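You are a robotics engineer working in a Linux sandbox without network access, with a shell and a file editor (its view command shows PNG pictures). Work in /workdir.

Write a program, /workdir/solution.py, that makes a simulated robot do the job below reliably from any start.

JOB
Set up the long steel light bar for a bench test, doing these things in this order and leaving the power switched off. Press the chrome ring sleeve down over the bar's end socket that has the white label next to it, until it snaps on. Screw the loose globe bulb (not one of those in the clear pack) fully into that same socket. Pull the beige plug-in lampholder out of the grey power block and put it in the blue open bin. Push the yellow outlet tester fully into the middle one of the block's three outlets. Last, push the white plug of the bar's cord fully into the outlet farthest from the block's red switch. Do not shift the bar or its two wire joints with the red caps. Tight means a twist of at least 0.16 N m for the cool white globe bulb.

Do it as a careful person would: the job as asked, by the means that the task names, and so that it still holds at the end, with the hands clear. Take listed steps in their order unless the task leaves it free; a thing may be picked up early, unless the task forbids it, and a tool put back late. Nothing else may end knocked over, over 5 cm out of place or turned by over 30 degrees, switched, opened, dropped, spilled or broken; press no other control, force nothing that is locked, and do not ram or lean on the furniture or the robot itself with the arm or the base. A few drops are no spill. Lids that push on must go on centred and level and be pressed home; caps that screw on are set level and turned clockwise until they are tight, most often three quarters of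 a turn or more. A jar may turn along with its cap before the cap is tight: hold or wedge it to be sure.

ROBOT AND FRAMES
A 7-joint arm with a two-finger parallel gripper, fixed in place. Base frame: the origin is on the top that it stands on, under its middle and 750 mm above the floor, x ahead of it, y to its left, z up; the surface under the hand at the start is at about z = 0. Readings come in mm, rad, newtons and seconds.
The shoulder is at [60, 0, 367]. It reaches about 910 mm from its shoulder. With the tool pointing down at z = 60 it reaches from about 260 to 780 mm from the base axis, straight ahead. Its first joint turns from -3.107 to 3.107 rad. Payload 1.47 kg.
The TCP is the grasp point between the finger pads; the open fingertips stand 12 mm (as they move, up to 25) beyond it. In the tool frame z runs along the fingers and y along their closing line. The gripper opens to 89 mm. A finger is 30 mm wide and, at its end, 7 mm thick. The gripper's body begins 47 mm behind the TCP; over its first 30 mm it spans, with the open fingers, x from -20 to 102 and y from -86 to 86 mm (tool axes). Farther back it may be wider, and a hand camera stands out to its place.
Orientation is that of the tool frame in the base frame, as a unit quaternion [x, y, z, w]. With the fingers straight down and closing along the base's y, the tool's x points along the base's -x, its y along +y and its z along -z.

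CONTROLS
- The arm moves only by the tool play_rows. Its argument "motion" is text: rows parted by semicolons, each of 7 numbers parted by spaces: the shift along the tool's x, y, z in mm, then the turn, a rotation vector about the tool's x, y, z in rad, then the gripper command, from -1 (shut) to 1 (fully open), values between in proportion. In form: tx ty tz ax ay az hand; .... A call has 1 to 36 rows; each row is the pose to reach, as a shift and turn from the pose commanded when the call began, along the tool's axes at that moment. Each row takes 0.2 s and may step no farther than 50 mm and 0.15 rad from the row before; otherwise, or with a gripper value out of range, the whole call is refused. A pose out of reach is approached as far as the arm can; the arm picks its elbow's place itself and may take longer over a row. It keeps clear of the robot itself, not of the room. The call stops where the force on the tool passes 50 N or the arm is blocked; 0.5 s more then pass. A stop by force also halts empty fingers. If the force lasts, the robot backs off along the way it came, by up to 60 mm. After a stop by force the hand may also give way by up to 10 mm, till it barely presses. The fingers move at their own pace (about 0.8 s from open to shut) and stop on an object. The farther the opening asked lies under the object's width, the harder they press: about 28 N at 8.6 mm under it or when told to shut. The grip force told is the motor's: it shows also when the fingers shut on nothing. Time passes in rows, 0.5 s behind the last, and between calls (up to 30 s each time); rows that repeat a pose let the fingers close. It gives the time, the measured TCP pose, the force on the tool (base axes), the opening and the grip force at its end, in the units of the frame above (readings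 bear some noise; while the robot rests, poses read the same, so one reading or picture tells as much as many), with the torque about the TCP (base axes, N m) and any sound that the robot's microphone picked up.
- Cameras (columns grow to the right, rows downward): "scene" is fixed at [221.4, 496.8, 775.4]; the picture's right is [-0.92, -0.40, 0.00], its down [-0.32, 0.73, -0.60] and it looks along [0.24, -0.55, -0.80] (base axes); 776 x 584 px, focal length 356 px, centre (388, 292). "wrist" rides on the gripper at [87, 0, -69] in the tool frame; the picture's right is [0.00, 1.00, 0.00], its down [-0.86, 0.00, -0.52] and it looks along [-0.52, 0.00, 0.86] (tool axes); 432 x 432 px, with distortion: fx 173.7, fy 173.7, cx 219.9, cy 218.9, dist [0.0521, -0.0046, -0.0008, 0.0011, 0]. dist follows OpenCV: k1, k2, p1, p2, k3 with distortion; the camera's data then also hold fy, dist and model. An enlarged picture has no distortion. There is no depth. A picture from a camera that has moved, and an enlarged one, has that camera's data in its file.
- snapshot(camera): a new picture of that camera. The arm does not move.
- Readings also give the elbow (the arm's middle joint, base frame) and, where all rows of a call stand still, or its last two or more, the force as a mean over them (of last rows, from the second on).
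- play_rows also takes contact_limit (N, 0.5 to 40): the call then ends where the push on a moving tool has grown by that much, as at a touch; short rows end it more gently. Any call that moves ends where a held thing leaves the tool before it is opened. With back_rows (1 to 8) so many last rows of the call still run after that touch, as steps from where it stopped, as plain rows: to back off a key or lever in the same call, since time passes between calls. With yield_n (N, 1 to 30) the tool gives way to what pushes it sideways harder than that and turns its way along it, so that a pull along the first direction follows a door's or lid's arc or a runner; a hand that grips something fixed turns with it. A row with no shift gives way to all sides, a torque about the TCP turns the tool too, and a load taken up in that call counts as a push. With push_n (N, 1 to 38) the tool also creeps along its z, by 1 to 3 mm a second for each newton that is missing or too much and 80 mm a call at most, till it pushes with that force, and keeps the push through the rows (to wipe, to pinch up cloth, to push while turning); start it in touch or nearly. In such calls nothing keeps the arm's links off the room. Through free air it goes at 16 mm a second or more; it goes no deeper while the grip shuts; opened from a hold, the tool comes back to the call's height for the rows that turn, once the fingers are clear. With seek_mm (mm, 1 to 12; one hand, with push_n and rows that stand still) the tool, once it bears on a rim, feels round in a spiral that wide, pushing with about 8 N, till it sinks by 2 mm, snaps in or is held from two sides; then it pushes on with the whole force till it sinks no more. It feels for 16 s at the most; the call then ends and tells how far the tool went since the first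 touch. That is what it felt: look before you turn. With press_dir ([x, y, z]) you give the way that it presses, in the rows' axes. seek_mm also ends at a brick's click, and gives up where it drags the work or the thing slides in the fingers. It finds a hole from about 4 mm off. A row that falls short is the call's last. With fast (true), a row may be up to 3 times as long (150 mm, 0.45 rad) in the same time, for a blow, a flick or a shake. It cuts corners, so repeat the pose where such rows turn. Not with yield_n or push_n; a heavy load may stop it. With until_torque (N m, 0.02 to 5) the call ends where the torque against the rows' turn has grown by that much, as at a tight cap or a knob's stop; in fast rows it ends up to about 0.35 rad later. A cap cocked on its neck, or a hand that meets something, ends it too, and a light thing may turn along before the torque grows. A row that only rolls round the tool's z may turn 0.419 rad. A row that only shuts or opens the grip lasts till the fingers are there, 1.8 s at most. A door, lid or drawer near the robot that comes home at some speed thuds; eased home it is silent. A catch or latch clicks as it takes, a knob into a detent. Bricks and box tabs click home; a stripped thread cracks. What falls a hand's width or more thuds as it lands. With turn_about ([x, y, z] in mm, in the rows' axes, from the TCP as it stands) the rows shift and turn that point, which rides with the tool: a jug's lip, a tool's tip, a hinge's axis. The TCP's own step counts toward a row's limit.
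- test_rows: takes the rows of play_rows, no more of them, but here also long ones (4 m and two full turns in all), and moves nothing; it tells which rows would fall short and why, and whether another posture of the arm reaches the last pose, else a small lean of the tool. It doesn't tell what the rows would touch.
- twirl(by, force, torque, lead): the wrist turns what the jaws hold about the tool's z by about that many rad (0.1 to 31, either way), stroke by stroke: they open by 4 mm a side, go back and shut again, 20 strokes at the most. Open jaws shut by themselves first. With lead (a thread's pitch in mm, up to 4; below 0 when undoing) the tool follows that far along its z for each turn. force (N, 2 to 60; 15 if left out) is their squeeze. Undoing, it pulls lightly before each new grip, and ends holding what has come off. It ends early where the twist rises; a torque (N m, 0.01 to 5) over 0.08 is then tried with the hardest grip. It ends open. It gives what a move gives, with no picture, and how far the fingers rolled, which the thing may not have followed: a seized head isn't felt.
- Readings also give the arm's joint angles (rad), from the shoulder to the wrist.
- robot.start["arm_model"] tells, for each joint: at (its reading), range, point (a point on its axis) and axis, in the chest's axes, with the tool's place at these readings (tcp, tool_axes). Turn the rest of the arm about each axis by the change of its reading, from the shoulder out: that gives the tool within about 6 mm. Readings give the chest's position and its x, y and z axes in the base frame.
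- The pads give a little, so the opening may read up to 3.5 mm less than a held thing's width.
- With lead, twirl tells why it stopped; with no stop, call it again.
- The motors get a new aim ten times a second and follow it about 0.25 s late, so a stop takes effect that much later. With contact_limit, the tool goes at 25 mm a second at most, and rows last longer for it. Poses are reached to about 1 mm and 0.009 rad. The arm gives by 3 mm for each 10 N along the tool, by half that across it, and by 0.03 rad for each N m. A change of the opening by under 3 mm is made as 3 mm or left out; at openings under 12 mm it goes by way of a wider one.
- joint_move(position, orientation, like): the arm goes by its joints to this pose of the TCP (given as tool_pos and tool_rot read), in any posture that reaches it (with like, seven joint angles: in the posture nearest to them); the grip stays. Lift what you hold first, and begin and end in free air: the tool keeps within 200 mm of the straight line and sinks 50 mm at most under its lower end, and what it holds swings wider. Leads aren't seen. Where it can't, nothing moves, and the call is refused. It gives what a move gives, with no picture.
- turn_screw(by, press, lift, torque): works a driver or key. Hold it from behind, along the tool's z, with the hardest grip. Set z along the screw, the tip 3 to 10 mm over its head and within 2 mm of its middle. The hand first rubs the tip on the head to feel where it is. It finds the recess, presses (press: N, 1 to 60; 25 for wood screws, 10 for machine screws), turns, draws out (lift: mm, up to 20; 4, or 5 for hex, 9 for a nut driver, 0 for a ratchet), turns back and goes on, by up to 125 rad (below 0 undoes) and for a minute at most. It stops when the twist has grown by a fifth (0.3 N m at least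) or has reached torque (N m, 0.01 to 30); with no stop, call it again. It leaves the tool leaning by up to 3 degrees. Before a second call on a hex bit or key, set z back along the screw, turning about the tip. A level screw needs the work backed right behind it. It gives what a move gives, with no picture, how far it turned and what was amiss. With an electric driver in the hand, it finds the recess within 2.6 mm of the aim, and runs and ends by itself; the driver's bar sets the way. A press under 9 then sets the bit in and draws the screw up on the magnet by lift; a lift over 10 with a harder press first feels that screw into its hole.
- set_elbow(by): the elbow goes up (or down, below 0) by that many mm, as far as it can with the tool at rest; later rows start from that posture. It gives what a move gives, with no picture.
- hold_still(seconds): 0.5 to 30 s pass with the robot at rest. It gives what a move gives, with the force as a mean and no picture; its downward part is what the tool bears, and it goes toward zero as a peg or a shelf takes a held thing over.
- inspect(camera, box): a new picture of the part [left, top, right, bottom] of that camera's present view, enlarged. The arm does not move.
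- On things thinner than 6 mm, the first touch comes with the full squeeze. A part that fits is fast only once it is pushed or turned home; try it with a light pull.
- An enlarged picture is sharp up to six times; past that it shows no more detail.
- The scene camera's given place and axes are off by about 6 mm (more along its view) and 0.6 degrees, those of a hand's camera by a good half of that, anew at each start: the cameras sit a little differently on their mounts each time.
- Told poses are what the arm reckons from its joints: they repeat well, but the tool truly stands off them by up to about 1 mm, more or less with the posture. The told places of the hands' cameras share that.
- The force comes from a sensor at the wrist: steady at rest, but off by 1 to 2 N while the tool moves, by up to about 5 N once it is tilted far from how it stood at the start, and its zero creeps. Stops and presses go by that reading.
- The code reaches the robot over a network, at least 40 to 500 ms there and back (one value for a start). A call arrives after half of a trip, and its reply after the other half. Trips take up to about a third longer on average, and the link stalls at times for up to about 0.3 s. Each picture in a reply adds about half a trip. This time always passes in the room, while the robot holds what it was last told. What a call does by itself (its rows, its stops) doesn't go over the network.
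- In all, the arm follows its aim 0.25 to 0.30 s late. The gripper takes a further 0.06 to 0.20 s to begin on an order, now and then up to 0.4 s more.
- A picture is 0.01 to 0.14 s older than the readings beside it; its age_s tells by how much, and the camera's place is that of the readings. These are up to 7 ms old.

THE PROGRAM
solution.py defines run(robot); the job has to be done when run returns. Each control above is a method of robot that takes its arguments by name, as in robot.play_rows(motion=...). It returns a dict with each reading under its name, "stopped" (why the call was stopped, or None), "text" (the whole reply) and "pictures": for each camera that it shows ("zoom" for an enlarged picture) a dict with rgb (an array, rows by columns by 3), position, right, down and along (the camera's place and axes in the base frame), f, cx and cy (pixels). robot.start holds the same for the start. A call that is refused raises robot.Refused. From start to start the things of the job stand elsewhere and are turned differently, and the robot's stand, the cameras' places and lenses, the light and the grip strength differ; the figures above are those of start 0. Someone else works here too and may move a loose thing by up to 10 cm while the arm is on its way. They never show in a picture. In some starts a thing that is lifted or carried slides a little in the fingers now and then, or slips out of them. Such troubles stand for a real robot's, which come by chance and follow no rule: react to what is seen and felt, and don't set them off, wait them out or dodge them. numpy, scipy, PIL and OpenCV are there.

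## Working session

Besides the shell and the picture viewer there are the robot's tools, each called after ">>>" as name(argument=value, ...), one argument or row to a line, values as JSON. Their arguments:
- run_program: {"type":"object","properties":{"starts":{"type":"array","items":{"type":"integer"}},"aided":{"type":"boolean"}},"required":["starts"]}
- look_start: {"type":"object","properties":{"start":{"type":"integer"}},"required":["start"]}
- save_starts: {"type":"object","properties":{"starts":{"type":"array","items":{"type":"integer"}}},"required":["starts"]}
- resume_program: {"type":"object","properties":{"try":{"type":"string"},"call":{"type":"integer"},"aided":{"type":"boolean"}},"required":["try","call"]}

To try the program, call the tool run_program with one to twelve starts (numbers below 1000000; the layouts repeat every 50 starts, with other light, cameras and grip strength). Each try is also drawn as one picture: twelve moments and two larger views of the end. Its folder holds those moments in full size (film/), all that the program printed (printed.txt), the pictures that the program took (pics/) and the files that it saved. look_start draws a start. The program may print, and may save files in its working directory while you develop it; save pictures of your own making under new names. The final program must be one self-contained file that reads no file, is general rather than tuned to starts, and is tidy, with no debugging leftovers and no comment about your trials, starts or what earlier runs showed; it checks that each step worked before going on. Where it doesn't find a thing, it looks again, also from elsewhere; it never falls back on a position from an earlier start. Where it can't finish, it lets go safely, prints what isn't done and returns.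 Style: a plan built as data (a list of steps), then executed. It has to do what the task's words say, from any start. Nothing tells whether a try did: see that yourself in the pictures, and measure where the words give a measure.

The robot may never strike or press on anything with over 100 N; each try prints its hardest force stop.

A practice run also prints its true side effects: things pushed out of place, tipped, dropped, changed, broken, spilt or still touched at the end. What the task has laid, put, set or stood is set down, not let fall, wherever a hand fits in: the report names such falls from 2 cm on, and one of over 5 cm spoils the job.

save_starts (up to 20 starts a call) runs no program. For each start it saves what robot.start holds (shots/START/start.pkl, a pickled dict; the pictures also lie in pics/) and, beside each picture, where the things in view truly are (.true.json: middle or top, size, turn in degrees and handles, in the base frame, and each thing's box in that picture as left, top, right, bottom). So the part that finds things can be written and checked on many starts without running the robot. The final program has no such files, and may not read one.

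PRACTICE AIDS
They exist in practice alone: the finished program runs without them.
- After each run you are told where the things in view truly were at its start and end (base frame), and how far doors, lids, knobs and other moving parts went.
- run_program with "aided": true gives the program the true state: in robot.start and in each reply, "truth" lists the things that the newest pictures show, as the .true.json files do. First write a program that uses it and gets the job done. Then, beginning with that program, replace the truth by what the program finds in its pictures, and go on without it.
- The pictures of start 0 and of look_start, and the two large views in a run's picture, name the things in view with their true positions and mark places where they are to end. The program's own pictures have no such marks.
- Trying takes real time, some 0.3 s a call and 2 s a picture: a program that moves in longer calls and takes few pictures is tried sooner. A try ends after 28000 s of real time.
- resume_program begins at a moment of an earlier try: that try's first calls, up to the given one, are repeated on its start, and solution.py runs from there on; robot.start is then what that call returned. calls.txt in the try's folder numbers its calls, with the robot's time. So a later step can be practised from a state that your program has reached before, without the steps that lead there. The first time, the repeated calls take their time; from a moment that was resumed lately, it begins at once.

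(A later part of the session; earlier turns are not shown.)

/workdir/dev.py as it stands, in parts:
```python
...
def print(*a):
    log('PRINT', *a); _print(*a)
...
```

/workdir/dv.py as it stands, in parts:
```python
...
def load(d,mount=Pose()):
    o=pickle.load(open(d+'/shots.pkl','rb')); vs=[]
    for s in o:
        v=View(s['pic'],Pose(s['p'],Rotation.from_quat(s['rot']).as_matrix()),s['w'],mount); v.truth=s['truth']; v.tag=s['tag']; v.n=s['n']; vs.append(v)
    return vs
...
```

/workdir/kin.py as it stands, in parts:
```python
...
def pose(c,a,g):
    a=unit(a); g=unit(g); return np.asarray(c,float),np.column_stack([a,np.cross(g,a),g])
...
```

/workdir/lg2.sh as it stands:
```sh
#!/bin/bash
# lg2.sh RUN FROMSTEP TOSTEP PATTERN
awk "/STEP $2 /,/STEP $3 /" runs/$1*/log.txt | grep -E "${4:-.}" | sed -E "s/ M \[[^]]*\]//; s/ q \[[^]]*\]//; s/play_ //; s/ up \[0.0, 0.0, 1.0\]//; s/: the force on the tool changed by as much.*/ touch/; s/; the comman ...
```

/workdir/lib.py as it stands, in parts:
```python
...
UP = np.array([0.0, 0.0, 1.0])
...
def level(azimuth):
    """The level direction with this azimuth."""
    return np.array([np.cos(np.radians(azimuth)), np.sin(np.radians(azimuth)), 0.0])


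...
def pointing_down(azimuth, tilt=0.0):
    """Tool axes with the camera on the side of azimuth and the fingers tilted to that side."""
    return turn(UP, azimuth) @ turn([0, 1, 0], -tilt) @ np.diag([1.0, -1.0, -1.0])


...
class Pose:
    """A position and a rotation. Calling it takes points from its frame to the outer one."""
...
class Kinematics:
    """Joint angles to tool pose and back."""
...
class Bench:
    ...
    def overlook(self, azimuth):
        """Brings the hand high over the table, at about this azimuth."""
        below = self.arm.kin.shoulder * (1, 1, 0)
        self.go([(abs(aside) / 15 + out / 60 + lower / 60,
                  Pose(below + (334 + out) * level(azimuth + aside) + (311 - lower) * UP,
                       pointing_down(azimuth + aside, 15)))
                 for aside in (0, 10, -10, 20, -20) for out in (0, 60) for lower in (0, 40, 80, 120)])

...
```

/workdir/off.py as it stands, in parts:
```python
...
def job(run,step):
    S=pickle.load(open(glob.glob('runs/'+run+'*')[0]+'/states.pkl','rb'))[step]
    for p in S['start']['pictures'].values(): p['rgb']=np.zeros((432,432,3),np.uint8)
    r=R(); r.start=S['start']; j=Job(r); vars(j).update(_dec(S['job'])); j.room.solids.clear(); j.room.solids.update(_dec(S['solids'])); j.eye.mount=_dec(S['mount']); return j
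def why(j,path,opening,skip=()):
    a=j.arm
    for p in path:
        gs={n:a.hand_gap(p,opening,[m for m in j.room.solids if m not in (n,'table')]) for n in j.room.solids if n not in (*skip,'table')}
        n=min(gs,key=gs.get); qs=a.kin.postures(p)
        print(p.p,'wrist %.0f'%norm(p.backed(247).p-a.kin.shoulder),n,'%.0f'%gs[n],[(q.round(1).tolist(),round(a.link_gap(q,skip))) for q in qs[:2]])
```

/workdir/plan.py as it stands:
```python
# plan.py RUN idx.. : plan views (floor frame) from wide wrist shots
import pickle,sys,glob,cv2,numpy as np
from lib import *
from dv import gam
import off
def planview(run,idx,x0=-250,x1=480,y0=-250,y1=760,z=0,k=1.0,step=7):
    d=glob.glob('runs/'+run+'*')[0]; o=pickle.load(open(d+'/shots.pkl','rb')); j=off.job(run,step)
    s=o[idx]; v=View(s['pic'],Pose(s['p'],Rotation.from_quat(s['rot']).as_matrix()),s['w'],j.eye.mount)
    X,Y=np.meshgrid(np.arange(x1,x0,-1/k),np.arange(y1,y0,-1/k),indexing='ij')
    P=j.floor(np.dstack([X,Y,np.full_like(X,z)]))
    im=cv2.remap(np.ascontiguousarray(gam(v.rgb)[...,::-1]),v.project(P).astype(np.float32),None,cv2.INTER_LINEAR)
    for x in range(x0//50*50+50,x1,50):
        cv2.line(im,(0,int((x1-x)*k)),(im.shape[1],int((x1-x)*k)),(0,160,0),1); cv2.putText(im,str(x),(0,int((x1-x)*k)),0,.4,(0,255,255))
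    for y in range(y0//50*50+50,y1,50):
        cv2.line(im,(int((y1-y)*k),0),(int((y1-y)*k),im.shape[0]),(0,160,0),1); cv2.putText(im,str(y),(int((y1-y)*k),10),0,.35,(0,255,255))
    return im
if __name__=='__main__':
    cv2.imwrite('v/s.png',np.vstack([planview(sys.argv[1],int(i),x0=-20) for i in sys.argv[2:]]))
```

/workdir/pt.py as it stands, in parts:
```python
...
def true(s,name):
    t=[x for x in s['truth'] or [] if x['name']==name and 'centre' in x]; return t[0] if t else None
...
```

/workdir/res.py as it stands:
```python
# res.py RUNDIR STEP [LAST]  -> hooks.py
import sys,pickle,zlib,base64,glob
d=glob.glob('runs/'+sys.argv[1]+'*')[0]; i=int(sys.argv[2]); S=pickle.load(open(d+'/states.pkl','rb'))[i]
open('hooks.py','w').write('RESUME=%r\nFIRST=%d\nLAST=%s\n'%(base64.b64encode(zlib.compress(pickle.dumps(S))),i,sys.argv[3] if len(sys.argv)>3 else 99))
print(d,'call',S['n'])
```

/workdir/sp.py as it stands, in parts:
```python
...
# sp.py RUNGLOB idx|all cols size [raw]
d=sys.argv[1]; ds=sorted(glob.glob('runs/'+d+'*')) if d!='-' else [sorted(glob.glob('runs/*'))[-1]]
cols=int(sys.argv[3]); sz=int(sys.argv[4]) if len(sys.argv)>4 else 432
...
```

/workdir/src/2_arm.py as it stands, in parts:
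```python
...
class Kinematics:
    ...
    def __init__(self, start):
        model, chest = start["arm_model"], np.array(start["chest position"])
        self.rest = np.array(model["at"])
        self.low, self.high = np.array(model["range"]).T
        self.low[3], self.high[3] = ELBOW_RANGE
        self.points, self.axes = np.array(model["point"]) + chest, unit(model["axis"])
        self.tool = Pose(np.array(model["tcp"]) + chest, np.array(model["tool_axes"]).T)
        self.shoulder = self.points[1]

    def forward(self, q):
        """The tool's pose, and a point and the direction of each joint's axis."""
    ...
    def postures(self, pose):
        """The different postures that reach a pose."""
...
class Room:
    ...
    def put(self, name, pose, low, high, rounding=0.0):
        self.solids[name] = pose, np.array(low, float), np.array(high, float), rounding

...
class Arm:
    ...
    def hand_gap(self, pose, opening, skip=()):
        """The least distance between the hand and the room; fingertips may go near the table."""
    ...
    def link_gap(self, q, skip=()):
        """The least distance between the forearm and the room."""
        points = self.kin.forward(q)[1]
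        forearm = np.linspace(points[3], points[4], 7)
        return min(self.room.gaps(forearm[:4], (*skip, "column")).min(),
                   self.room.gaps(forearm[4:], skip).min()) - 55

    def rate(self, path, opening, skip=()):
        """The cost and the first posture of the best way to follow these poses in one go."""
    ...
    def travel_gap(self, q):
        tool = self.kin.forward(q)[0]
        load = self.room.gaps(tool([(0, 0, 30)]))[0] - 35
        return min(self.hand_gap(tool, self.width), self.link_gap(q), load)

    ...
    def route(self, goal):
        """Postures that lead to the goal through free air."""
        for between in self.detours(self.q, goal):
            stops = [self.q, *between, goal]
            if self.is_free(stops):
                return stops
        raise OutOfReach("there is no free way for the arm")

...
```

>>> run_program(
  starts=[2,9,1,16],
  aided=true,
)

```text
start 2: the program ran to its end; ended at 782 s after 490 calls; force stops 0; side effects: cord plug is still touched; picture: runs/056_start2/film.png
truly, at the start (base frame, mm): fourth lampholder middle [279.0, 603.0, 17.0], turned to 0.0 degrees (shut -2.0, open 2.0); plug-in lampholder middle [240.0, 105.0, 53.0], turned -90.0 degrees; parts bin top [423.0, 158.0, 4.0], turned 178.0 degrees; outlet tester middle [329.0, 309.0, 14.0], turned -107.0 degrees; middle bench outlet middle [240.0, 155.0, 31.0], turned -90.0 degrees; extension cord plug middle [71.0, 720.0, 8.0], turned -91.0 degrees; left bench outlet middle [240.0, 205.0, 31.0], turned -90.0 degrees; battery cap middle [325.0, 223.0, 10.0], turned 99.0 degrees; voltage pen middle [335.0, 150.0, 9.0], turned 99.0 degrees; reset button middle [230.0, 66.0, 42.0], slid to -0.0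 (shut 0.0, open 3.0); parts bin middle [423.0, 158.0, 38.0], turned 178.0 degrees; cool white globe bulb middle [440.0, 450.0, 50.0], turned -90.0 degrees; power block switch middle [240.0, 8.0, 44.0], turned to -12.0 degrees (shut -12.0, open 12.0)
truly, at the end (base frame, mm): fourth lampholder middle [281.0, 603.0, 17.0], turned to -0.2 degrees (shut -2.0, open 2.0); outlet tester middle [237.0, 155.0, 60.0], turned -90.0 degrees; middle bench outlet middle [240.0, 155.0, 31.0], turned -90.0 degrees; extension cord plug middle [436.0, 688.0, 109.0], turned -27.0 degrees; left bench outlet middle [240.0, 205.0, 31.0], turned -90.0 degrees; mounting crossbar middle [375.0, 609.0, 1.0], turned -111.0 degrees; cool white globe bulb middle [281.0, 603.0, 66.0], turned -82.0 degrees; chrome socket sleeve middle [281.0, 603.0, 33.0], turned -69.0 degrees; third lampholder middle [265.0, 747.0, 17.0], turned to -0.0 degrees (shut -2.0, open 2.0); black lead middle [245.0, 751.0, 33.0]; white lead middle [243.0, 754.0, 30.0]; packed mirror middle [623.0, 757.0, 280.0], turned -90.0 degrees; vanity light bar middle [257.0, 819.0, 10.0], turned -84.0 degrees; extension cord middle [221.0, 601.0, 15.0]; live cord tail middle [193.0, 716.0, 3.0]; green ground screw middle [242.0, 841.0, 3.0], turned -84.0 degrees
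truly, parts that move: fourth lampholder turns from -2 (shut) to 2 (open) degrees: 0 at the start, -0.2 to 0 on the way, -0.2 at the end; reset button slides from 0 (shut) to 3 (open) mm: -0 at the start, -0 to -0 on the way, -0 at the end; power block switch turns from -12 (shut) to 12 (open) degrees: -12 at the start, -12 to -12 on the way, -12 at the end; dimmer knob turns from -135 (shut) to 135 (open) degrees: 135 at the start, 135 to 135 on the way, 135 at the end; test button slides from 0 (shut) to 3 (open) mm: -0 at the start, -0 to -0 on the way, -0 at the end; glass cleaner trigger turns from 0 (shut) to 20 (open) degrees: -0 at the start, -0 to -0 on the way, -0 at the end; voltage pen button slides from 0 (shut) to 2 (open) mm: -0 at the start, -0 to -0 on the way, -0 at the end; third lampholder turns from -2 (shut) to 2 (open) degrees: 0 at the start, 0 to 0 on the way, -0 at the end
While trying to bring the plug across the bar: the arm fell short of a pose.
While trying to bring the plug across the bar: the arm fell short of a pose.
While trying to bring the plug across the bar: the arm fell short of a pose.
While trying to bring the plug across the bar: the arm fell short of a pose.
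While trying to bring the plug across the bar: the arm fell short of a pose.
Not done: bring the plug across the bar; pay out slack cord; push the plug into the outlet farthest from the switch; take the hand away

start 9: the program ran to its end; ended at 707 s after 437 calls; force stops 0; side effects: none; picture: runs/056_start9/film.png
truly, at the start (base frame, mm): fourth lampholder middle [229.0, 253.0, 17.0], turned to 0.0 degrees (shut -2.0, open 2.0); plug-in lampholder middle [190.0, -245.0, 53.0], turned -90.0 degrees; parts bin top [410.0, -342.0, 4.0], turned -166.0 degrees; outlet tester middle [278.0, -41.0, 14.0], turned -107.0 degrees; middle bench outlet middle [190.0, -195.0, 31.0], turned -90.0 degrees; extension cord plug middle [21.0, 370.0, 8.0], turned -91.0 degrees; left bench outlet middle [190.0, -145.0, 31.0], turned -90.0 degrees; cool white globe bulb middle [390.0, 100.0, 50.0], turned -90.0 degrees; packed mirror middle [573.0, 407.0, 280.0], turned -90.0 degrees; mounting crossbar middle [325.0, 259.0, 1.0], turned -111.0 degrees; chrome socket sleeve middle [398.0, 327.0, 11.0], turned -90.0 degrees
truly, at the end (base frame, mm): fourth lampholder middle [230.0, 256.0, 17.0], turned to -0.2 degrees (shut -2.0, open 2.0); plug-in lampholder middle [414.0, -348.0, 33.0], turned -16.0 degrees; parts bin top [410.0, -342.0, 4.0], turned -166.0 degrees; outlet tester middle [186.0, -195.0, 60.0], turned -90.0 degrees; middle bench outlet middle [190.0, -195.0, 31.0], turned -90.0 degrees; extension cord plug middle [190.0, -145.0, 50.0], turned -90.0 degrees; left bench outlet middle [190.0, -145.0, 31.0], turned -90.0 degrees; battery cap middle [275.0, -127.0, 10.0], turned 99.0 degrees; parts dish middle [540.0, -155.0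, 21.0], turned -90.0 degrees; voltage pen middle [285.0, -200.0, 9.0], turned 99.0 degrees; cool white globe bulb middle [230.0, 256.0, 66.0], turned -82.0 degrees; mounting crossbar middle [325.0, 259.0, 1.0], turned -111.0 degrees; chrome socket sleeve middle [230.0, 256.0, 33.0], turned -89.0 degrees; test button middle [200.0, -284.0, 42.0], slid to -0.0 (shut 0.0, open 3.0); reset button middle [180.0, -284.0, 42.0], slid to -0.0 (shut 0.0, open 3.0); parts bin middle [410.0, -342.0, 38.0], turned -166.0 degrees
truly, parts that move: fourth lampholder turns from -2 (shut) to 2 (open) degrees: 0 at the start, -0.2 to 0 on the way, -0.2 at the end; desk lamp shade turns from 0 (shut) to 30 (open) degrees: -0 at the start, -0 to -0 on the way, -0 at the end; third lampholder turns from -2 (shut) to 2 (open) degrees: 0 at the start, 0 to 0 on the way, -0 at the end; power block switch turns from -12 (shut) to 12 (open) degrees: -12 at the start, -12 to -12 on the way, -12 at the end; dimmer knob turns from -135 (shut) to 135 (open) degrees: 135 at the start, 135 to 135 on the way, 135 at the end; test button slides from 0 (shut) to 3 (open) mm: -0 at the start, -0 to -0 on the way, -0 at the end; reset button slides from 0 (shut) to 3 (open) mm: -0 at the start, -0 to -0 on the way, -0 at the end; voltage pen button slides from 0 (shut) to 2 (open) mm: -0 at the start, -0 to -0 on the way, -0 at the end
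Looking again: the tester is no longer where it was.
The job is done.

start 1: the program ran to its end; ended at 0 s after 0 calls; force stops 0; side effects: none; picture: runs/056_start1/film.png
truly, at the start (base frame, mm): fourth lampholder middle [279.0, 203.0, 17.0], turned to 0.0 degrees (shut -2.0, open 2.0); plug-in lampholder middle [240.0, -295.0, 53.0], turned -90.0 degrees; parts bin top [466.0, -394.0, 4.0], turned 175.0 degrees; outlet tester middle [328.0, -91.0, 14.0], turned -107.0 degrees; middle bench outlet middle [240.0, -245.0, 31.0], turned -90.0 degrees; extension cord plug middle [71.0, 320.0, 8.0], turned -91.0 degrees; left bench outlet middle [240.0, -195.0, 31.0], turned -90.0 degrees; cool white globe bulb middle [440.0, 50.0, 50.0], turned -90.0 degrees; packed mirror middle [623.0, 357.0, 280.0], turned -90.0 degrees; parts dish middle [590.0, -205.0, 21.0], turned -90.0 degrees; mounting crossbar middle [375.0, 209.0, 1.0], turned -111.0 degrees
truly, at the end (base frame, mm): fourth lampholder middle [279.0, 203.0, 17.0], turned to 0.0 degrees (shut -2.0, open 2.0); plug-in lampholder middle [240.0, -295.0, 53.0], turned -90.0 degrees; parts bin top [466.0, -394.0, 4.0], turned 175.0 degrees; outlet tester middle [328.0, -91.0, 14.0], turned -107.0 degrees; middle bench outlet middle [240.0, -245.0, 31.0], turned -90.0 degrees; extension cord plug middle [71.0, 320.0, 8.0], turned -91.0 degrees; left bench outlet middle [240.0, -195.0, 31.0], turned -90.0 degrees; cool white globe bulb middle [440.0, 50.0, 50.0], turned -90.0 degrees; packed mirror middle [623.0, 357.0, 280.0], turned -90.0 degrees; parts dish middle [590.0, -205.0, 21.0], turned -90.0 degrees; mounting crossbar middle [375.0, 209.0, 1.0], turned -111.0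 degrees
truly, parts that move: fourth lampholder turns from -2 (shut) to 2 (open) degrees: 0 at the start, 0 to 0 on the way, 0 at the end
While trying to find the power block and the light bar: the power block and the light bar are not both to be found.
While trying to find the power block and the light bar: the power block and the light bar are not both to be found.
Not done: find the power block and the light bar; measure the outlets; find the bin, the tester and the bulb; press the sleeve onto the labelled socket; set the bulb in that socket; screw the bulb tight; move the lampholder from the block to the bin; push the tester into the middle outlet; bring the plug across the bar; pay out slack cord; push the plug into the outlet farthest from the switch; take the hand away

start 16: the program ran to its end; ended at 783 s after 423 calls; force stops 0; side effects: none; picture: runs/056_start16/film.png
truly, at the start (base frame, mm): fourth lampholder middle [229.0, 203.0, 17.0], turned to 0.0 degrees (shut -2.0, open 2.0); plug-in lampholder middle [190.0, -295.0, 53.0], turned -90.0 degrees; parts bin top [422.0, -457.0, 4.0], turned -179.0 degrees; outlet tester middle [278.0, -91.0, 14.0], turned -107.0 degrees; middle bench outlet middle [190.0, -245.0, 31.0], turned -90.0 degrees; extension cord plug middle [21.0, 320.0, 8.0], turned -91.0 degrees; left bench outlet middle [190.0, -195.0, 31.0], turned -90.0 degrees; parts dish middle [540.0, -205.0, 21.0], turned -90.0 degrees; cool white globe bulb middle [390.0, 50.0, 50.0], turned -90.0 degrees; battery cap middle [274.0, -177.0, 10.0], turned 99.0 degrees; voltage pen button middle [288.0, -264.0, 20.0], slid to -0.0 (shut 0.0, open 2.0); voltage pen middle [285.0, -250.0, 9.0], turned 99.0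 degrees; parts bin middle [422.0, -457.0, 38.0], turned -179.0 degrees; power block switch middle [190.0, -392.0, 44.0], turned to -12.0 degrees (shut -12.0, open 12.0)
truly, at the end (base frame, mm): plug-in lampholder middle [423.0, -459.0, 33.0], turned -30.0 degrees; parts bin top [422.0, -457.0, 4.0], turned -179.0 degrees; outlet tester middle [186.0, -245.0, 60.0], turned -90.0 degrees; middle bench outlet middle [190.0, -245.0, 31.0], turned -90.0 degrees; extension cord plug middle [190.0, -195.0, 49.0], turned -92.0 degrees; left bench outlet middle [190.0, -195.0, 31.0], turned -90.0 degrees; cool white globe bulb middle [229.0, 205.0, 66.0], turned -85.0 degrees; battery cap middle [274.0, -177.0, 10.0], turned 99.0 degrees; mounting crossbar middle [325.0, 209.0, 1.0], turned -111.0 degrees; chrome socket sleeve middle [229.0, 205.0, 33.0], turned -84.0 degrees; parts dish middle [540.0, -205.0, 21.0], turned -90.0 degrees; packed mirror middle [573.0, 357.0, 280.0], turned -90.0 degrees; voltage pen middle [285.0, -250.0, 9.0], turned 99.0 degrees; extension cord middle [126.0, 168.0, 20.0]
truly, parts that move: fourth lampholder turns from -2 (shut) to 2 (open) degrees: 0 at the start, -0.2 to 0 on the way, -0.2 at the end; voltage pen button slides from 0 (shut) to 2 (open) mm: -0 at the start, -0 to -0 on the way, -0 at the end; power block switch turns from -12 (shut) to 12 (open) degrees: -12 at the start, -12 to -12 on the way, -12 at the end; dimmer knob turns from -135 (shut) to 135 (open) degrees: 135 at the start, 135 to 135 on the way, 135 at the end; test button slides from 0 (shut) to 3 (open) mm: -0 at the start, -0 to -0 on the way, -0 at the end; reset button slides from 0 (shut) to 3 (open) mm: -0 at the start, -0 to -0 on the way, -0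 at the end; third lampholder turns from -2 (shut) to 2 (open) degrees: 0 at the start, 0 to 0 on the way, -0 at the end; desk lamp shade turns from 0 (shut) to 30 (open) degrees: -0 at the start, -0 to -0 on the way, -0 at the end
While trying to push the plug into the outlet farthest from the switch: there is no way to reach it.
The job is done.
```

```bash
cd /workdir && grep -A12 "cross_bar>lift" runs/056_start2/log.txt | sed -E 's/ F \[.*\] w/ w/; s/play_ //' | cut -c1-330 | head -9; grep -B3 -A3 "no way" runs/056_start16/log.txt | cut -c1-200;  python - <<'E'
from off import *
j=job('056_start1',0); a=j.arm
print(a.pose.p,a.q,a.width)
j.room.put("things", Pose(), (150, -900, 0), (900, 900, 130)); j.room.put("shelf", Pose(), (380, -900, 640), (900, 900, 900))
print(a.travel_gap(a.q),a.link_gap(a.q),{n:round(a.hand_gap(a.pose,88,[m for m in j.room.solids if m!=n])) for n in j.room.solids},j.room.solids['post'][0].p)
E
```

```text
#447 cross_bar>lift>line t712 [ 73.7 716.3  55.6] w 24.2 q [1.55, 1.15, 0.0, 1.09, 0.0, 0.76, 1.55] 
#448 cross_bar>tow>line t714 [123.7 699.4  58.9] w 24.2 q [1.41, 1.16, 0.13, 1.03, -0.14, 0.9, 0.85] 
#449 cross_bar>tow>line t716 [191.6 684.4  58.8] w 24.2 q [1.24, 1.15, 0.25, 1.08, -0.28, 0.89, 0.11] 
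#450 cross_bar>tow>line t718 [282.2 682.5  60.1] w 24.2 q [1.11, 1.2, 0.27, 0.99, -0.31, 0.88, -0.18] 
#451 cross_bar>tow>line t720 [360.6 685.6  61.5] w 24.2 q [1.03, 1.2, 0.21, 1.03, -0.29, 0.66, -0.03] 
#452 cross_bar>tow>line t722 [433.8 683.7  62.2] w 24.2 q [0.98, 1.29, 0.18, 0.91, -0.25, 0.59, 0.06] 
#453 cross_bar>set_down>line t723 [435.6 685.1  59.3] w 24.2 q [1.02, 1.55, 0.22, 0.37, -0.2, 0.96, -0.03] ['out of reach, approached as far as the arm can: row 2 (row 2: the arm is stretched; short by 4.0 mm and 0.087 rad)']
PRINT While trying to bring the plug across the bar: the arm fell short of a pose.
#454 recover>line t725 [435.6 684.7 131.9] w 24.2 q [0.98, 1.28, 0.22, 0.67, -0.2, 0.94, -0.0] 
#201 play_ plug_in>make_ready>pick>line t385 [370.4  50.9  28.7] F [0.3 0.2 0. ] M [0.0, 0.01, 0.07] w 52.8 q [-0.51, 0.68, 0.14, 2.4, 1.1, 0.94, -3.03] 
#202 play_ plug_in>make_ready>pick>grip t388 [370.2  50.6  28.9] F [-0.1  0.4  0.1] M [-0.01, -0.01, 0.05] w 31.9 q [-0.51, 0.68, 0.14, 2.4, 1.1, 0.94, -3.03] 
#203 play_ plug_in>make_ready>lift>line t389 [369.9  50.8  99.1] F [ 0.2  0.6 -0.6] M [-0.02, 0.0, 0.06] w 31.9 q [-0.52, 0.42, 0.14, 2.52, 1.04, 1.04, -2.89] 
#204 joint_move REFUSED it found no way there; nothing moved plug_in>make_ready>lay>carry>approach>travel [-0.3931131973936843, 0.1889956718164858, 0.024524232539082237, 2.5814119702615166, 0.80146423
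#205 play_ plug_in>make_ready>lay>carry>approach>travel>line t397 [379.6 -30.6 110.4] F [ 0.4  0.2 -1.1] M [0.02, 0.04, 0.05] w 31.9 q [-0.29, 0.19, -0.08, 2.58, 0.82, 0.79, 0.49] 
#206 play_ plug_in>make_ready>lay>set_down>line t400 [379.5 -30.   60.7] F [-0.1  0.3 -0.5] M [-0.03, -0.01, 0.02] w 31.9 q [-0.31, 0.37, -0.04, 2.53, 0.95, 0.7, 0.34] 
#207 play_ plug_in>make_ready>lay>set_down>touch_down>line t404 [380.  -30.8  41. ] F [ 0.6 -0.1  0.3] M [-0.01, 0.1, 0.08] w 31.9 q [-0.32, 0.45, -0.02, 2.5, 1.0, 0.67, 0.29] ["stopped in row 13: the
--
#375 play_ plug_in>make_ready>pick>line t699 [336.  282.   30.6] F [0.1 0.5 0. ] M [-0.03, -0.02, 0.05] w 33.7 q [0.08, 1.12, 0.04, 2.33, -1.3, -1.05, -0.36] 
#376 play_ plug_in>make_ready>pick>grip t701 [335.9 281.8  30.8] F [0.  0.5 0.2] M [-0.02, -0.01, 0.06] w 23.1 q [0.08, 1.12, 0.04, 2.33, -1.3, -1.05, -0.36] 
#377 play_ plug_in>make_ready>lift>line t702 [335.8 281.5 100.7] F [ 0.   0.5 -0.4] M [0.0, 0.0, 0.06] w 23.1 q [0.09, 0.87, 0.02, 2.48, -1.36, -1.04, -0.24] 
PRINT While trying to push the plug into the outlet farthest from the switch: there is no way to reach it.
#378 play_ recover>line t705 [335.7 281.5 132.6] F [-0.2  0.4 -0.1] M [-0.05, -0.02, 0.03] w 23.1 q [0.09, 0.75, 0.02, 2.52, -1.4, -1.03, -0.15] 
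#379 joint plug_in>carry>approach>travel t707 [336.3 280.8 192.6] F [ 0.3  0.5 -0.9] M [0.05, 0.02, 0.1] w 23.1 q [0.08, 0.53, 0.02, 2.56, -1.52, -1.01, 0.05] 
#380 joint plug_in>carry>approach>travel t709 [405.9 236.2 180.4] F [-0.4  0.2 -0.9] M [0.0, -0.01, -0.01] w 23.1 q [0.19, 0.12, 0.06, 2.76, -0.97, -0.42, -0.27] 
#381 joint_move REFUSED it found no way there; nothing moved plug_in>carry>approach>travel [0.26130386131989447, -0.29901195181032225, 0.1450551791536897, 2.96, -0.41455694138546995, 0.178651468804462
#382 play_ plug_in>carry>approach>travel>line t712 [365.7 134.  178.8] F [-0.1  0.4 -0.8] M [-0.02, -0.02, 0.0] w 23.1 q [1.26, -0.44, -0.98, 2.87, -1.2, 0.47, -0.07] 
#383 joint plug_in>carry>approach>travel t715 [346.6 -72.5 169.4] F [ 0.   0.3 -0.5] M [0.01, 0.02, 0.0] w 23.1 q [-0.2, -0.24, 0.08, 2.81, -0.39, 0.66, -0.51] 
#384 joint plug_in>carry>approach>travel t717 [ 211.3 -194.8  196. ] F [ 0.2  0.2 -0.7] M [0.04, 0.03, -0.02] w 23.1 q [-0.62, -0.18, -0.02, 2.65, -0.35, 1.14, -0.42] 
[ 433.3 -142.4  315.6] [-1.01 -0.27  0.61  2.3   0.17  1.07  2.63] 88.9Traceback (most recent call last):
  File "<stdin>", line 5, in <module>
  File "/workdir/lib.py", line 264, in hand_gap
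    gaps = self.room.gaps(pose(np.vstack([HAND_POINTS, fingers])), (*skip, "table"))
  File "/workdir/lib.py", line 230, in gaps
    return np.min([self.gap_to(name, points) for name in self.solids if name not in skip], axis=0)
           ~~~~~~^^^^^^^^^^^^^^^^^^^^^^^^^^^^^^^^^^^^^^^^^^^^^^^^^^^^^^^^^^^^^^^^^^^^^^^^^^^^^^^^^
    return _wrapreduction(a, np.minimum, 'min', axis, None, out,
                          keepdims=keepdims, initial=initial, where=where)
    return ufunc.reduce(obj, axis, dtype, out, **passkwargs)
           ~~~~~~~~~~~~^^^^^^^^^^^^^^^^^^^^^^^^^^^^^^^^^^^^^
ValueError: zero-size array to reduction operation minimum which has no identity
```

```bash
cd /workdir && sed -i "s/for n in j.room.solids if n not in (\*skip,'table')/for n in j.room.solids if n not in (*skip,'table')/" off.py && python - <<'E'
from off import *
j=job('056_start1',0); a=j.arm
j.room.put("things", Pose(), (150, -900, 0), (900, 900, 130)); j.room.put("shelf", Pose(), (380, -900, 640), (900, 900, 900))
print(a.travel_gap(a.q),a.link_gap(a.q),j.room.solids['post'][0].p, a.robot.start['pictures']['scene']['position'])
why(j,[a.pose],88)
pts=a.kin.forward(a.q)[1]; print(pts[3],pts[4])
for az in (-50,10):
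    P=Pose(a.kin.shoulder*(1,1,0)+334*level(az)+311*UP,pointing_down(az,15)); why(j,[P],88); q=a.kin.postures(P)[0]; print(a.rate([P],88), a.travel_gap(q))
    print([round(a.travel_gap(x)) for x in np.linspace(a.q,q,10)])
E
grep -c . runs/056_start1/log.txt; head -5 runs/056_start1/log.txt | cut -c1-250
```

```text
23.535305620663735 23.535305620663735 [-105.   170.   656.3] [220.7 645.6 616.3]
[ 433.3 -142.4  315.6] wrist 445 shelf 31 [([-0.4, -0.2, 0.0, 2.3, 0.0, 1.1, 2.8], 25)]
[ 66.27  46.79 661.07] [ 367.24 -104.99  562.51]
[ 274.79 -255.76  311.  ] wrist 326 shelf 126 [([-0.9, -0.7, -0.0, 2.7, -0.0, 0.8, 0.0], 1)]
(np.float64(1.7142089710385044), array([-0.87, -0.67, -0.  ,  2.75, -0.  ,  0.8 ,  0.  ])) 1.415804526408138
[24, 30, 30, 30, 37, 49, 36, 24, 12, 1]
[389.03  58.1  311.  ] wrist 326 shelf 59 [([0.2, -0.7, -0.0, 2.7, -0.0, 0.8, 0.0], 61)]
(np.float64(0.18356228464030808), array([ 0.17, -0.67, -0.  ,  2.75, -0.  ,  0.8 ,  0.  ])) 59.30958236722516
[24, 27, 30, 30, 30, 30, 33, 38, 47, 59]
5
STEP 0 find the power block and the light bar after call 0
PRINT While trying to find the power block and the light bar: the power block and the light bar are not both to be found.
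PRINT While trying to find the power block and the light bar: the power block and the light bar are not both to be found.
PRINT Not done: find the power block and the light bar; measure the outlets; find the bin, the tester and the bulb; press the sleeve onto the labelled socket; set the bulb in that socket; screw the bulb tight; move the lampholder from the block to th
CPU 23.892069504
```

```bash
cd /workdir && python - <<'E'
from off import *
j=job('056_start1',0); a=j.arm
j.room.put("things", Pose(), (150, -900, 0), (900, 900, 130)); j.room.put("shelf", Pose(), (380, -900, 640), (900, 900, 900))
def tr(pose,goal):
    print('goal',pose.p,goal,round(a.travel_gap(goal)),[round(a.travel_gap(x)) for x in np.linspace(a.q,goal,30)][::2]); print(len(a.route(goal)))
a.travel=tr
for az in (10,):
    try: j.overlook(az)
    except Trouble as e: print(e)
E
python - <<'E'
import pickle,glob,numpy as np
for s in range(35):
    S=pickle.load(open('/workdir/shots/%d/start.pkl'%s,'rb')); print(s,np.round(S['pictures']['scene']['position']).astype(int).tolist(),np.round(S['tool_pos']).astype(int).tolist(),end=' | ' if s%3<2 else '\n')
E
```

```text
goal [389.03  58.1  311.  ] [ 0.17 -0.67 -0.    2.75 -0.    0.8   0.  ] 59 [24, 25, 28, 30, 30, 30, 29, 30, 30, 31, 33, 37, 42, 48, 55]
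2
0 [221, 497, 775] [322, -210, 328] | 1 [220, 645, 616] [533, 5, 370] | 2 [221, 648, 615] [267, 292, 322]
3 [220, 496, 616] [362, -345, 307] | 4 [222, -496, 617] [105, 345, 336] | 5 [50, 645, 617] [416, -273, 377]
6 [222, 647, 615] [448, -116, 321] | 7 [220, 496, 616] [398, -240, 302] | 8 [222, 497, 615] [461, 39, 285]
9 [222, 498, 615] [369, 125, 385] | 10 [51, 646, 776] [330, 346, 368] | 11 [52, 646, 616] [422, -175, 314]
12 [398, 648, 775] [40, 423, 344] | 13 [50, 646, 616] [363, -252, 285] | 14 [52, 497, 616] [367, 161, 329]
15 [218, 496, 616] [461, -41, 276] | 16 [221, 646, 616] [433, -142, 316] | 17 [55, 647, 611] [452, 98, 323]
18 [397, 648, 775] [250, 276, 377] | 19 [221, 496, 616] [450, -207, 323] | 20 [50, 496, 616] [449, -113, 380]
21 [53, 647, 616] [391, -247, 382] | 22 [220, 646, 776] [364, -143, 383] | 23 [218, 645, 617] [445, 128, 339]
24 [52, 498, 615] [340, 307, 329] | 25 [53, 498, 775] [381, 92, 359] | 26 [51, 645, 617] [435, -158, 386]
27 [50, 646, 616] [391, 363, 377] | 28 [222, 497, 615] [290, -278, 290] | 29 [53, 647, 616] [411, -116, 331]
30 [221, 497, 615] [434, 312, 319] | 31 [53, 498, 776] [389, -298, 370] | 32 [52, 497, 775] [347, 142, 306]
33 [222, 497, 616] [470, -255, 287] | 34 [52, 497, 615] [474, 245, 290] | 
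```

```bash
cd /workdir && sed -i "s#glob.glob('runs/'+run+'\*')\[0\]#sorted(glob.glob('runs/'+run+'*'))[0]#" off.py plan.py && sed -i "s#glob.glob('runs/'+sys.argv\[1\]+'\*')\[0\]#sorted(glob.glob('runs/'+sys.argv[1]+'*'))[0]#" res.py && sed -i 's#runs/$1\*/log.txt#runs/$1/log.txt#' lg2.sh && sed -i "s#ds=sorted(glob.glob('runs/'+d+'\*'))#ds=(glob.glob('runs/'+d) or sorted(glob.glob('runs/'+d+'*')))#" sp.py && python - <<'E'
from off import *
j=job('056_start1',0); a=j.arm
j.room.put("things", Pose(), (150, -900, 0), (900, 900, 130)); j.room.put("shelf", Pose(), (380, -900, 640), (900, 900, 900))
print(a.pose.p,a.q,a.travel_gap(a.q)); why(j,[a.pose],88)
def tr(pose,goal):
    print('goal',pose.p,goal,round(a.travel_gap(goal)),[round(a.travel_gap(x)) for x in np.linspace(a.q,goal,30)][::2]); print(len(a.route(goal)))
a.travel=tr
for az in (10,):
    try: j.overlook(az)
    except Trouble as e: print(e)
E
```

```text
[532.8   5.3 369.5] [ 1.81 -0.85 -1.32  1.87 -0.81  1.55 -2.52] -31.13253313536677
[532.8   5.3 369.5] wrist 534 shelf -22 [([0.1, 0.6, -0.2, 1.2, -3.0, -1.4, -0.1], -31)]
goal [388.93  57.9  311.  ] [ 0.17 -0.67 -0.    2.75 -0.    0.8  -0.  ] 59 [-31, -44, -55, -67, -75, -80, -61, -45, -31, -19, -11, -2, 12, 28, 48]
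goal [373.86 114.13 311.  ] [ 0.35 -0.67 -0.    2.75 -0.    0.8  -0.  ] 61 [-31, -44, -55, -67, -75, -80, -60, -42, -27, -14, -4, 6, 20, 36, 56]
goal [394.   -0.1 311. ] [-0.   -0.67 -0.    2.75 -0.    0.8  -0.  ] 57 [-31, -44, -55, -67, -75, -80, -61, -45, -31, -21, -13, -5, 8, 26, 46]
goal [448.01  68.32 311.  ] [ 0.17 -0.42 -0.    2.58 -0.    0.72 -0.  ] 44 [-31, -49, -64, -78, -88, -91, -77, -65, -57, -52, -49, -36, -15, 8, 32]
goal [388.93  57.9  231.  ] [ 0.17 -0.49 -0.    2.89 -0.    0.48 -0.  ] 31 [-31, -43, -53, -61, -64, -63, -57, -46, -30, -10, 13, 37, 63, 55, 39]
there is no free way for the arm
```

```bash
cd /workdir && python - <<'E'
import pickle,json,glob
from lib import *
np.set_printoptions(precision=0,suppress=True,linewidth=200)
rows=[]
for s in range(35):
    S=pickle.load(open('shots/%d/start.pkl'%s,'rb')); k=Kinematics(S); t,pts,_=k.forward(np.array(S['joint angles']))
    T=[x for f in glob.glob('shots/%d/pics/*.true.json'%s) for x in json.load(open(f))]
    o=[x['centre'] for x in T if x['name']=='middle bench outlet']
    rows.append((pts[4][0]-(o[0][0] if o else 240),s,pts[4],pts[3],o[:1]))
for r in sorted(rows,key=lambda r:-r[0])[:8]: print(r)
print(sorted({x['name'] for f in glob.glob('shots/*/pics/*.true.json') for x in json.load(open(f))}))
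E
```

```text
Traceback (most recent call last):
  File "<stdin>", line 8, in <module>
TypeError: string indices must be integers, not 'str'
```

View /workdir/shots/12/pics/000_scene.png

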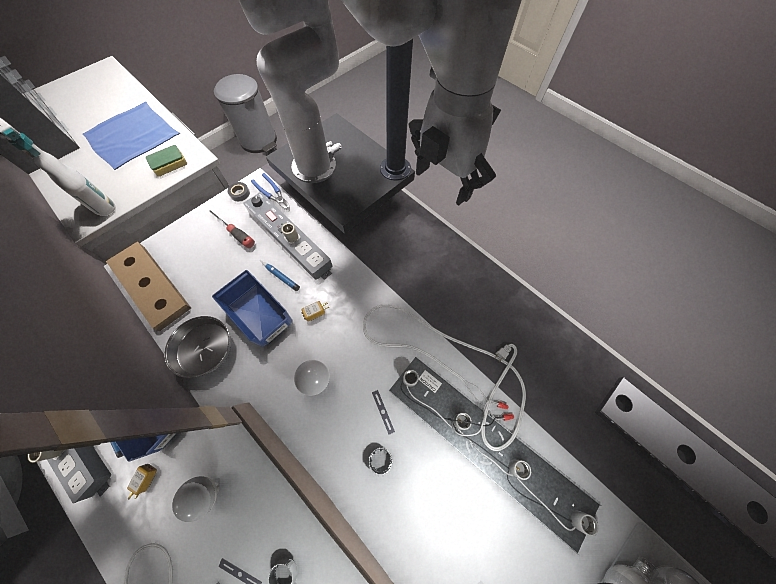

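```bash
cd /workdir && python - <<'E'
import pickle,json,glob
from lib import *
np.set_printoptions(precision=0,suppress=True,linewidth=200)
rows=[];names=set()
for s in range(35):
    S=pickle.load(open('shots/%d/start.pkl'%s,'rb')); k=Kinematics(S); t,pts,_=k.forward(np.array(S['joint angles']))
    T=[]
    for f in glob.glob('shots/%d/pics/*.true.json'%s):
        t=json.load(open(f)); T+=t if isinstance(t,list) else t['things']
    names|={x['name'] for x in T}
    o=[x['centre'] for x in T if x['name']=='middle bench outlet']
    rows.append((round(pts[4][0]-(o[0][0] if o else 240)),s,pts[4],pts[3],o[:1]))
for r in sorted(rows,key=lambda r:-r[0])[:7]: print(r)
print(sorted(names))
E
```

```text
(231, 1, array([471., -39., 616.]), array([ 159., -193.,  571.]), [[240.0, -245.0, 31.0]])
(179, 26, array([ 369., -122.,  632.]), array([ 58.,  38., 662.]), [[190.0, -245.0, 31.0]])
(177, 16, array([ 367., -105.,  563.]), array([ 66.,  47., 661.]), [[190.0, -245.0, 31.0]])
(170, 34, array([410., 205., 537.]), array([128.,  32., 655.]), [[240.0, -195.0, 31.0]])
(166, 6, array([406., -53., 568.]), array([165., 202., 558.]), [[240.0, -195.0, 31.0]])
(164, 33, array([ 404., -216.,  533.]), array([120., -48., 654.]), [[240.0, -245.0, 31.0]])
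(161, 20, array([401., -54., 627.]), array([145., 183., 586.]), [[240.0, -245.0, 31.0]])
['battery cap', 'black lead', 'cardboard bulb tray', 'chrome socket sleeve', 'cool white globe bulb', 'cross screwdriver', 'desk lamp button', 'desk lamp shade', 'dimmer knob', 'extension cord', 'extension cord plug', 'fourth lampholder', 'left bench outlet', 'live cord tail', 'middle bench outlet', 'mounting crossbar', 'neutral cord tail', 'outlet tester', 'packed mirror', 'parts bin', 'parts dish', 'pliers', 'plug-in lampholder', 'power block switch', 'reset button', 'split cord end', 'test button', 'third lampholder', 'torch', 'vanity light bar', 'voltage pen', 'voltage pen button', 'white lead']
```

```bash
cd /workdir && for s in 9 16; do grep -E "CAPS|STEP (8|9|10|11)" runs/056_start$s/log.txt | uniq | cut -c1-80| tr '\n' ' ' | sed -E "s/ +/ /g; s/\.0//g; s/STEP ([0-9]+)[a-z ]+[0-9]*/\nS\1/g"; echo; done; grep -h "heard: snap" runs/056*/log.txt | sed -E "s/ M \[[^]]*\]//; s/ q \[[^]]*\]//" | cut -c1-130; grep -h -E "NOTE|CPU" runs/056*/log.txt | tr '\n' ' '; W=120 ./lg2.sh 056_start2 7 8 "press_home>(press|add)" | cut -d' ' -f4- | cut -c1-50 | tr '\n' '|'
```

```text
S8 CAPS [('white', [-86, 190]), ('black', [-69, 215])] 
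S9 CAPS [('white', [-82, 195]), ('black', [-66, 220])] CAPS [('black', [-66, 220]), ('white', [-82, 196])] 
S10 
S11 

S8 CAPS [('white', [-85, 191]), ('black', [-68, 217])] 
S9 CAPS [('white', [-82, 196])] CAPS [('black', [-66, 223]), ('white', [-82, 196])] 
S10 
S11 
#65 play_ press_sleeve>nudge t115 [230.  204.4  40.9] F [ 0.4 -2.  14.7] w 48.8 ['heard: snap']
#294 play_ plug_in>press_home>press>nudge t553 [ 186.3 -244.1  119.8] F [-0.1  0.2 19.7] w 0.0 ['heard: snap']
#415 play_ plug_in>press_home>press>nudge t771 [ 187.8 -199.4   99.8] F [ 0.7 -4.8 21.6] w 4.4 ['heard: snap']
#82 play_ press_sleeve>nudge t108 [281.4 603.8  47.1] F [-3.6 -6.7 18.6] w 49.5 ['heard: snap']
#426 play_ plug_in>press_home>press>nudge t684 [230.7 154.5 122.3] F [ 0.1  0.7 22.6] w 0.0 ['heard: snap']
#60 play_ press_sleeve>nudge t87 [230.1 255.   41.3] F [-0.5 -1.2 16.6] w 49.6 ['heard: snap']
#296 play_ plug_in>press_home>press>nudge t469 [ 187.1 -186.2  122.5] F [-0.6 -1.  19.6] w 0.0 ['heard: snap']
#429 play_ plug_in>press_home>press>nudge t697 [ 190.2 -152.8   97.8] F [ 0.3 -5.1 15.6] w 11.2 ['heard: snap']
CPU 23.892069504 NOTE screwed 12.5 CPU 54.465302337 NOTE screwed 11.1 CPU 56.370280179999995 NOTE screwed 11.8 CPU 48.755413239 [231. 154.4 127.5] F [-0.7 -0.4 3.1] w 0.0 |[232.4 155.4 127. ] F [-0.8 -0.8 8.2] w 0.0 |[231.4 154.4 126.9] F [1.1 0.8 9.8] w 0.0 |[231. 153.9 126.6] F [ 1.1 0.8 12.4] w 0.0 |[229.6 153.5 126.7] F [ 1.1 0.3 14.8] w 0.0 |[231.2 154.8 126.3] F [ 0.8 -0.2 19.7] w 0.0 |[229.9 153.6 124.8] F [ 0.8 0.4 19.5] w 0.0 |[229.9 153.1 123. ] F [ 0.8 0.4 19.6] w 0.0 |[230.7 154.5 122.3] F [ 0.1 0.7 22.6] w 0.0 ['hear|[230.4 154.4 122.8] F [-1. 0.1 2.7] w 0.0 |
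```

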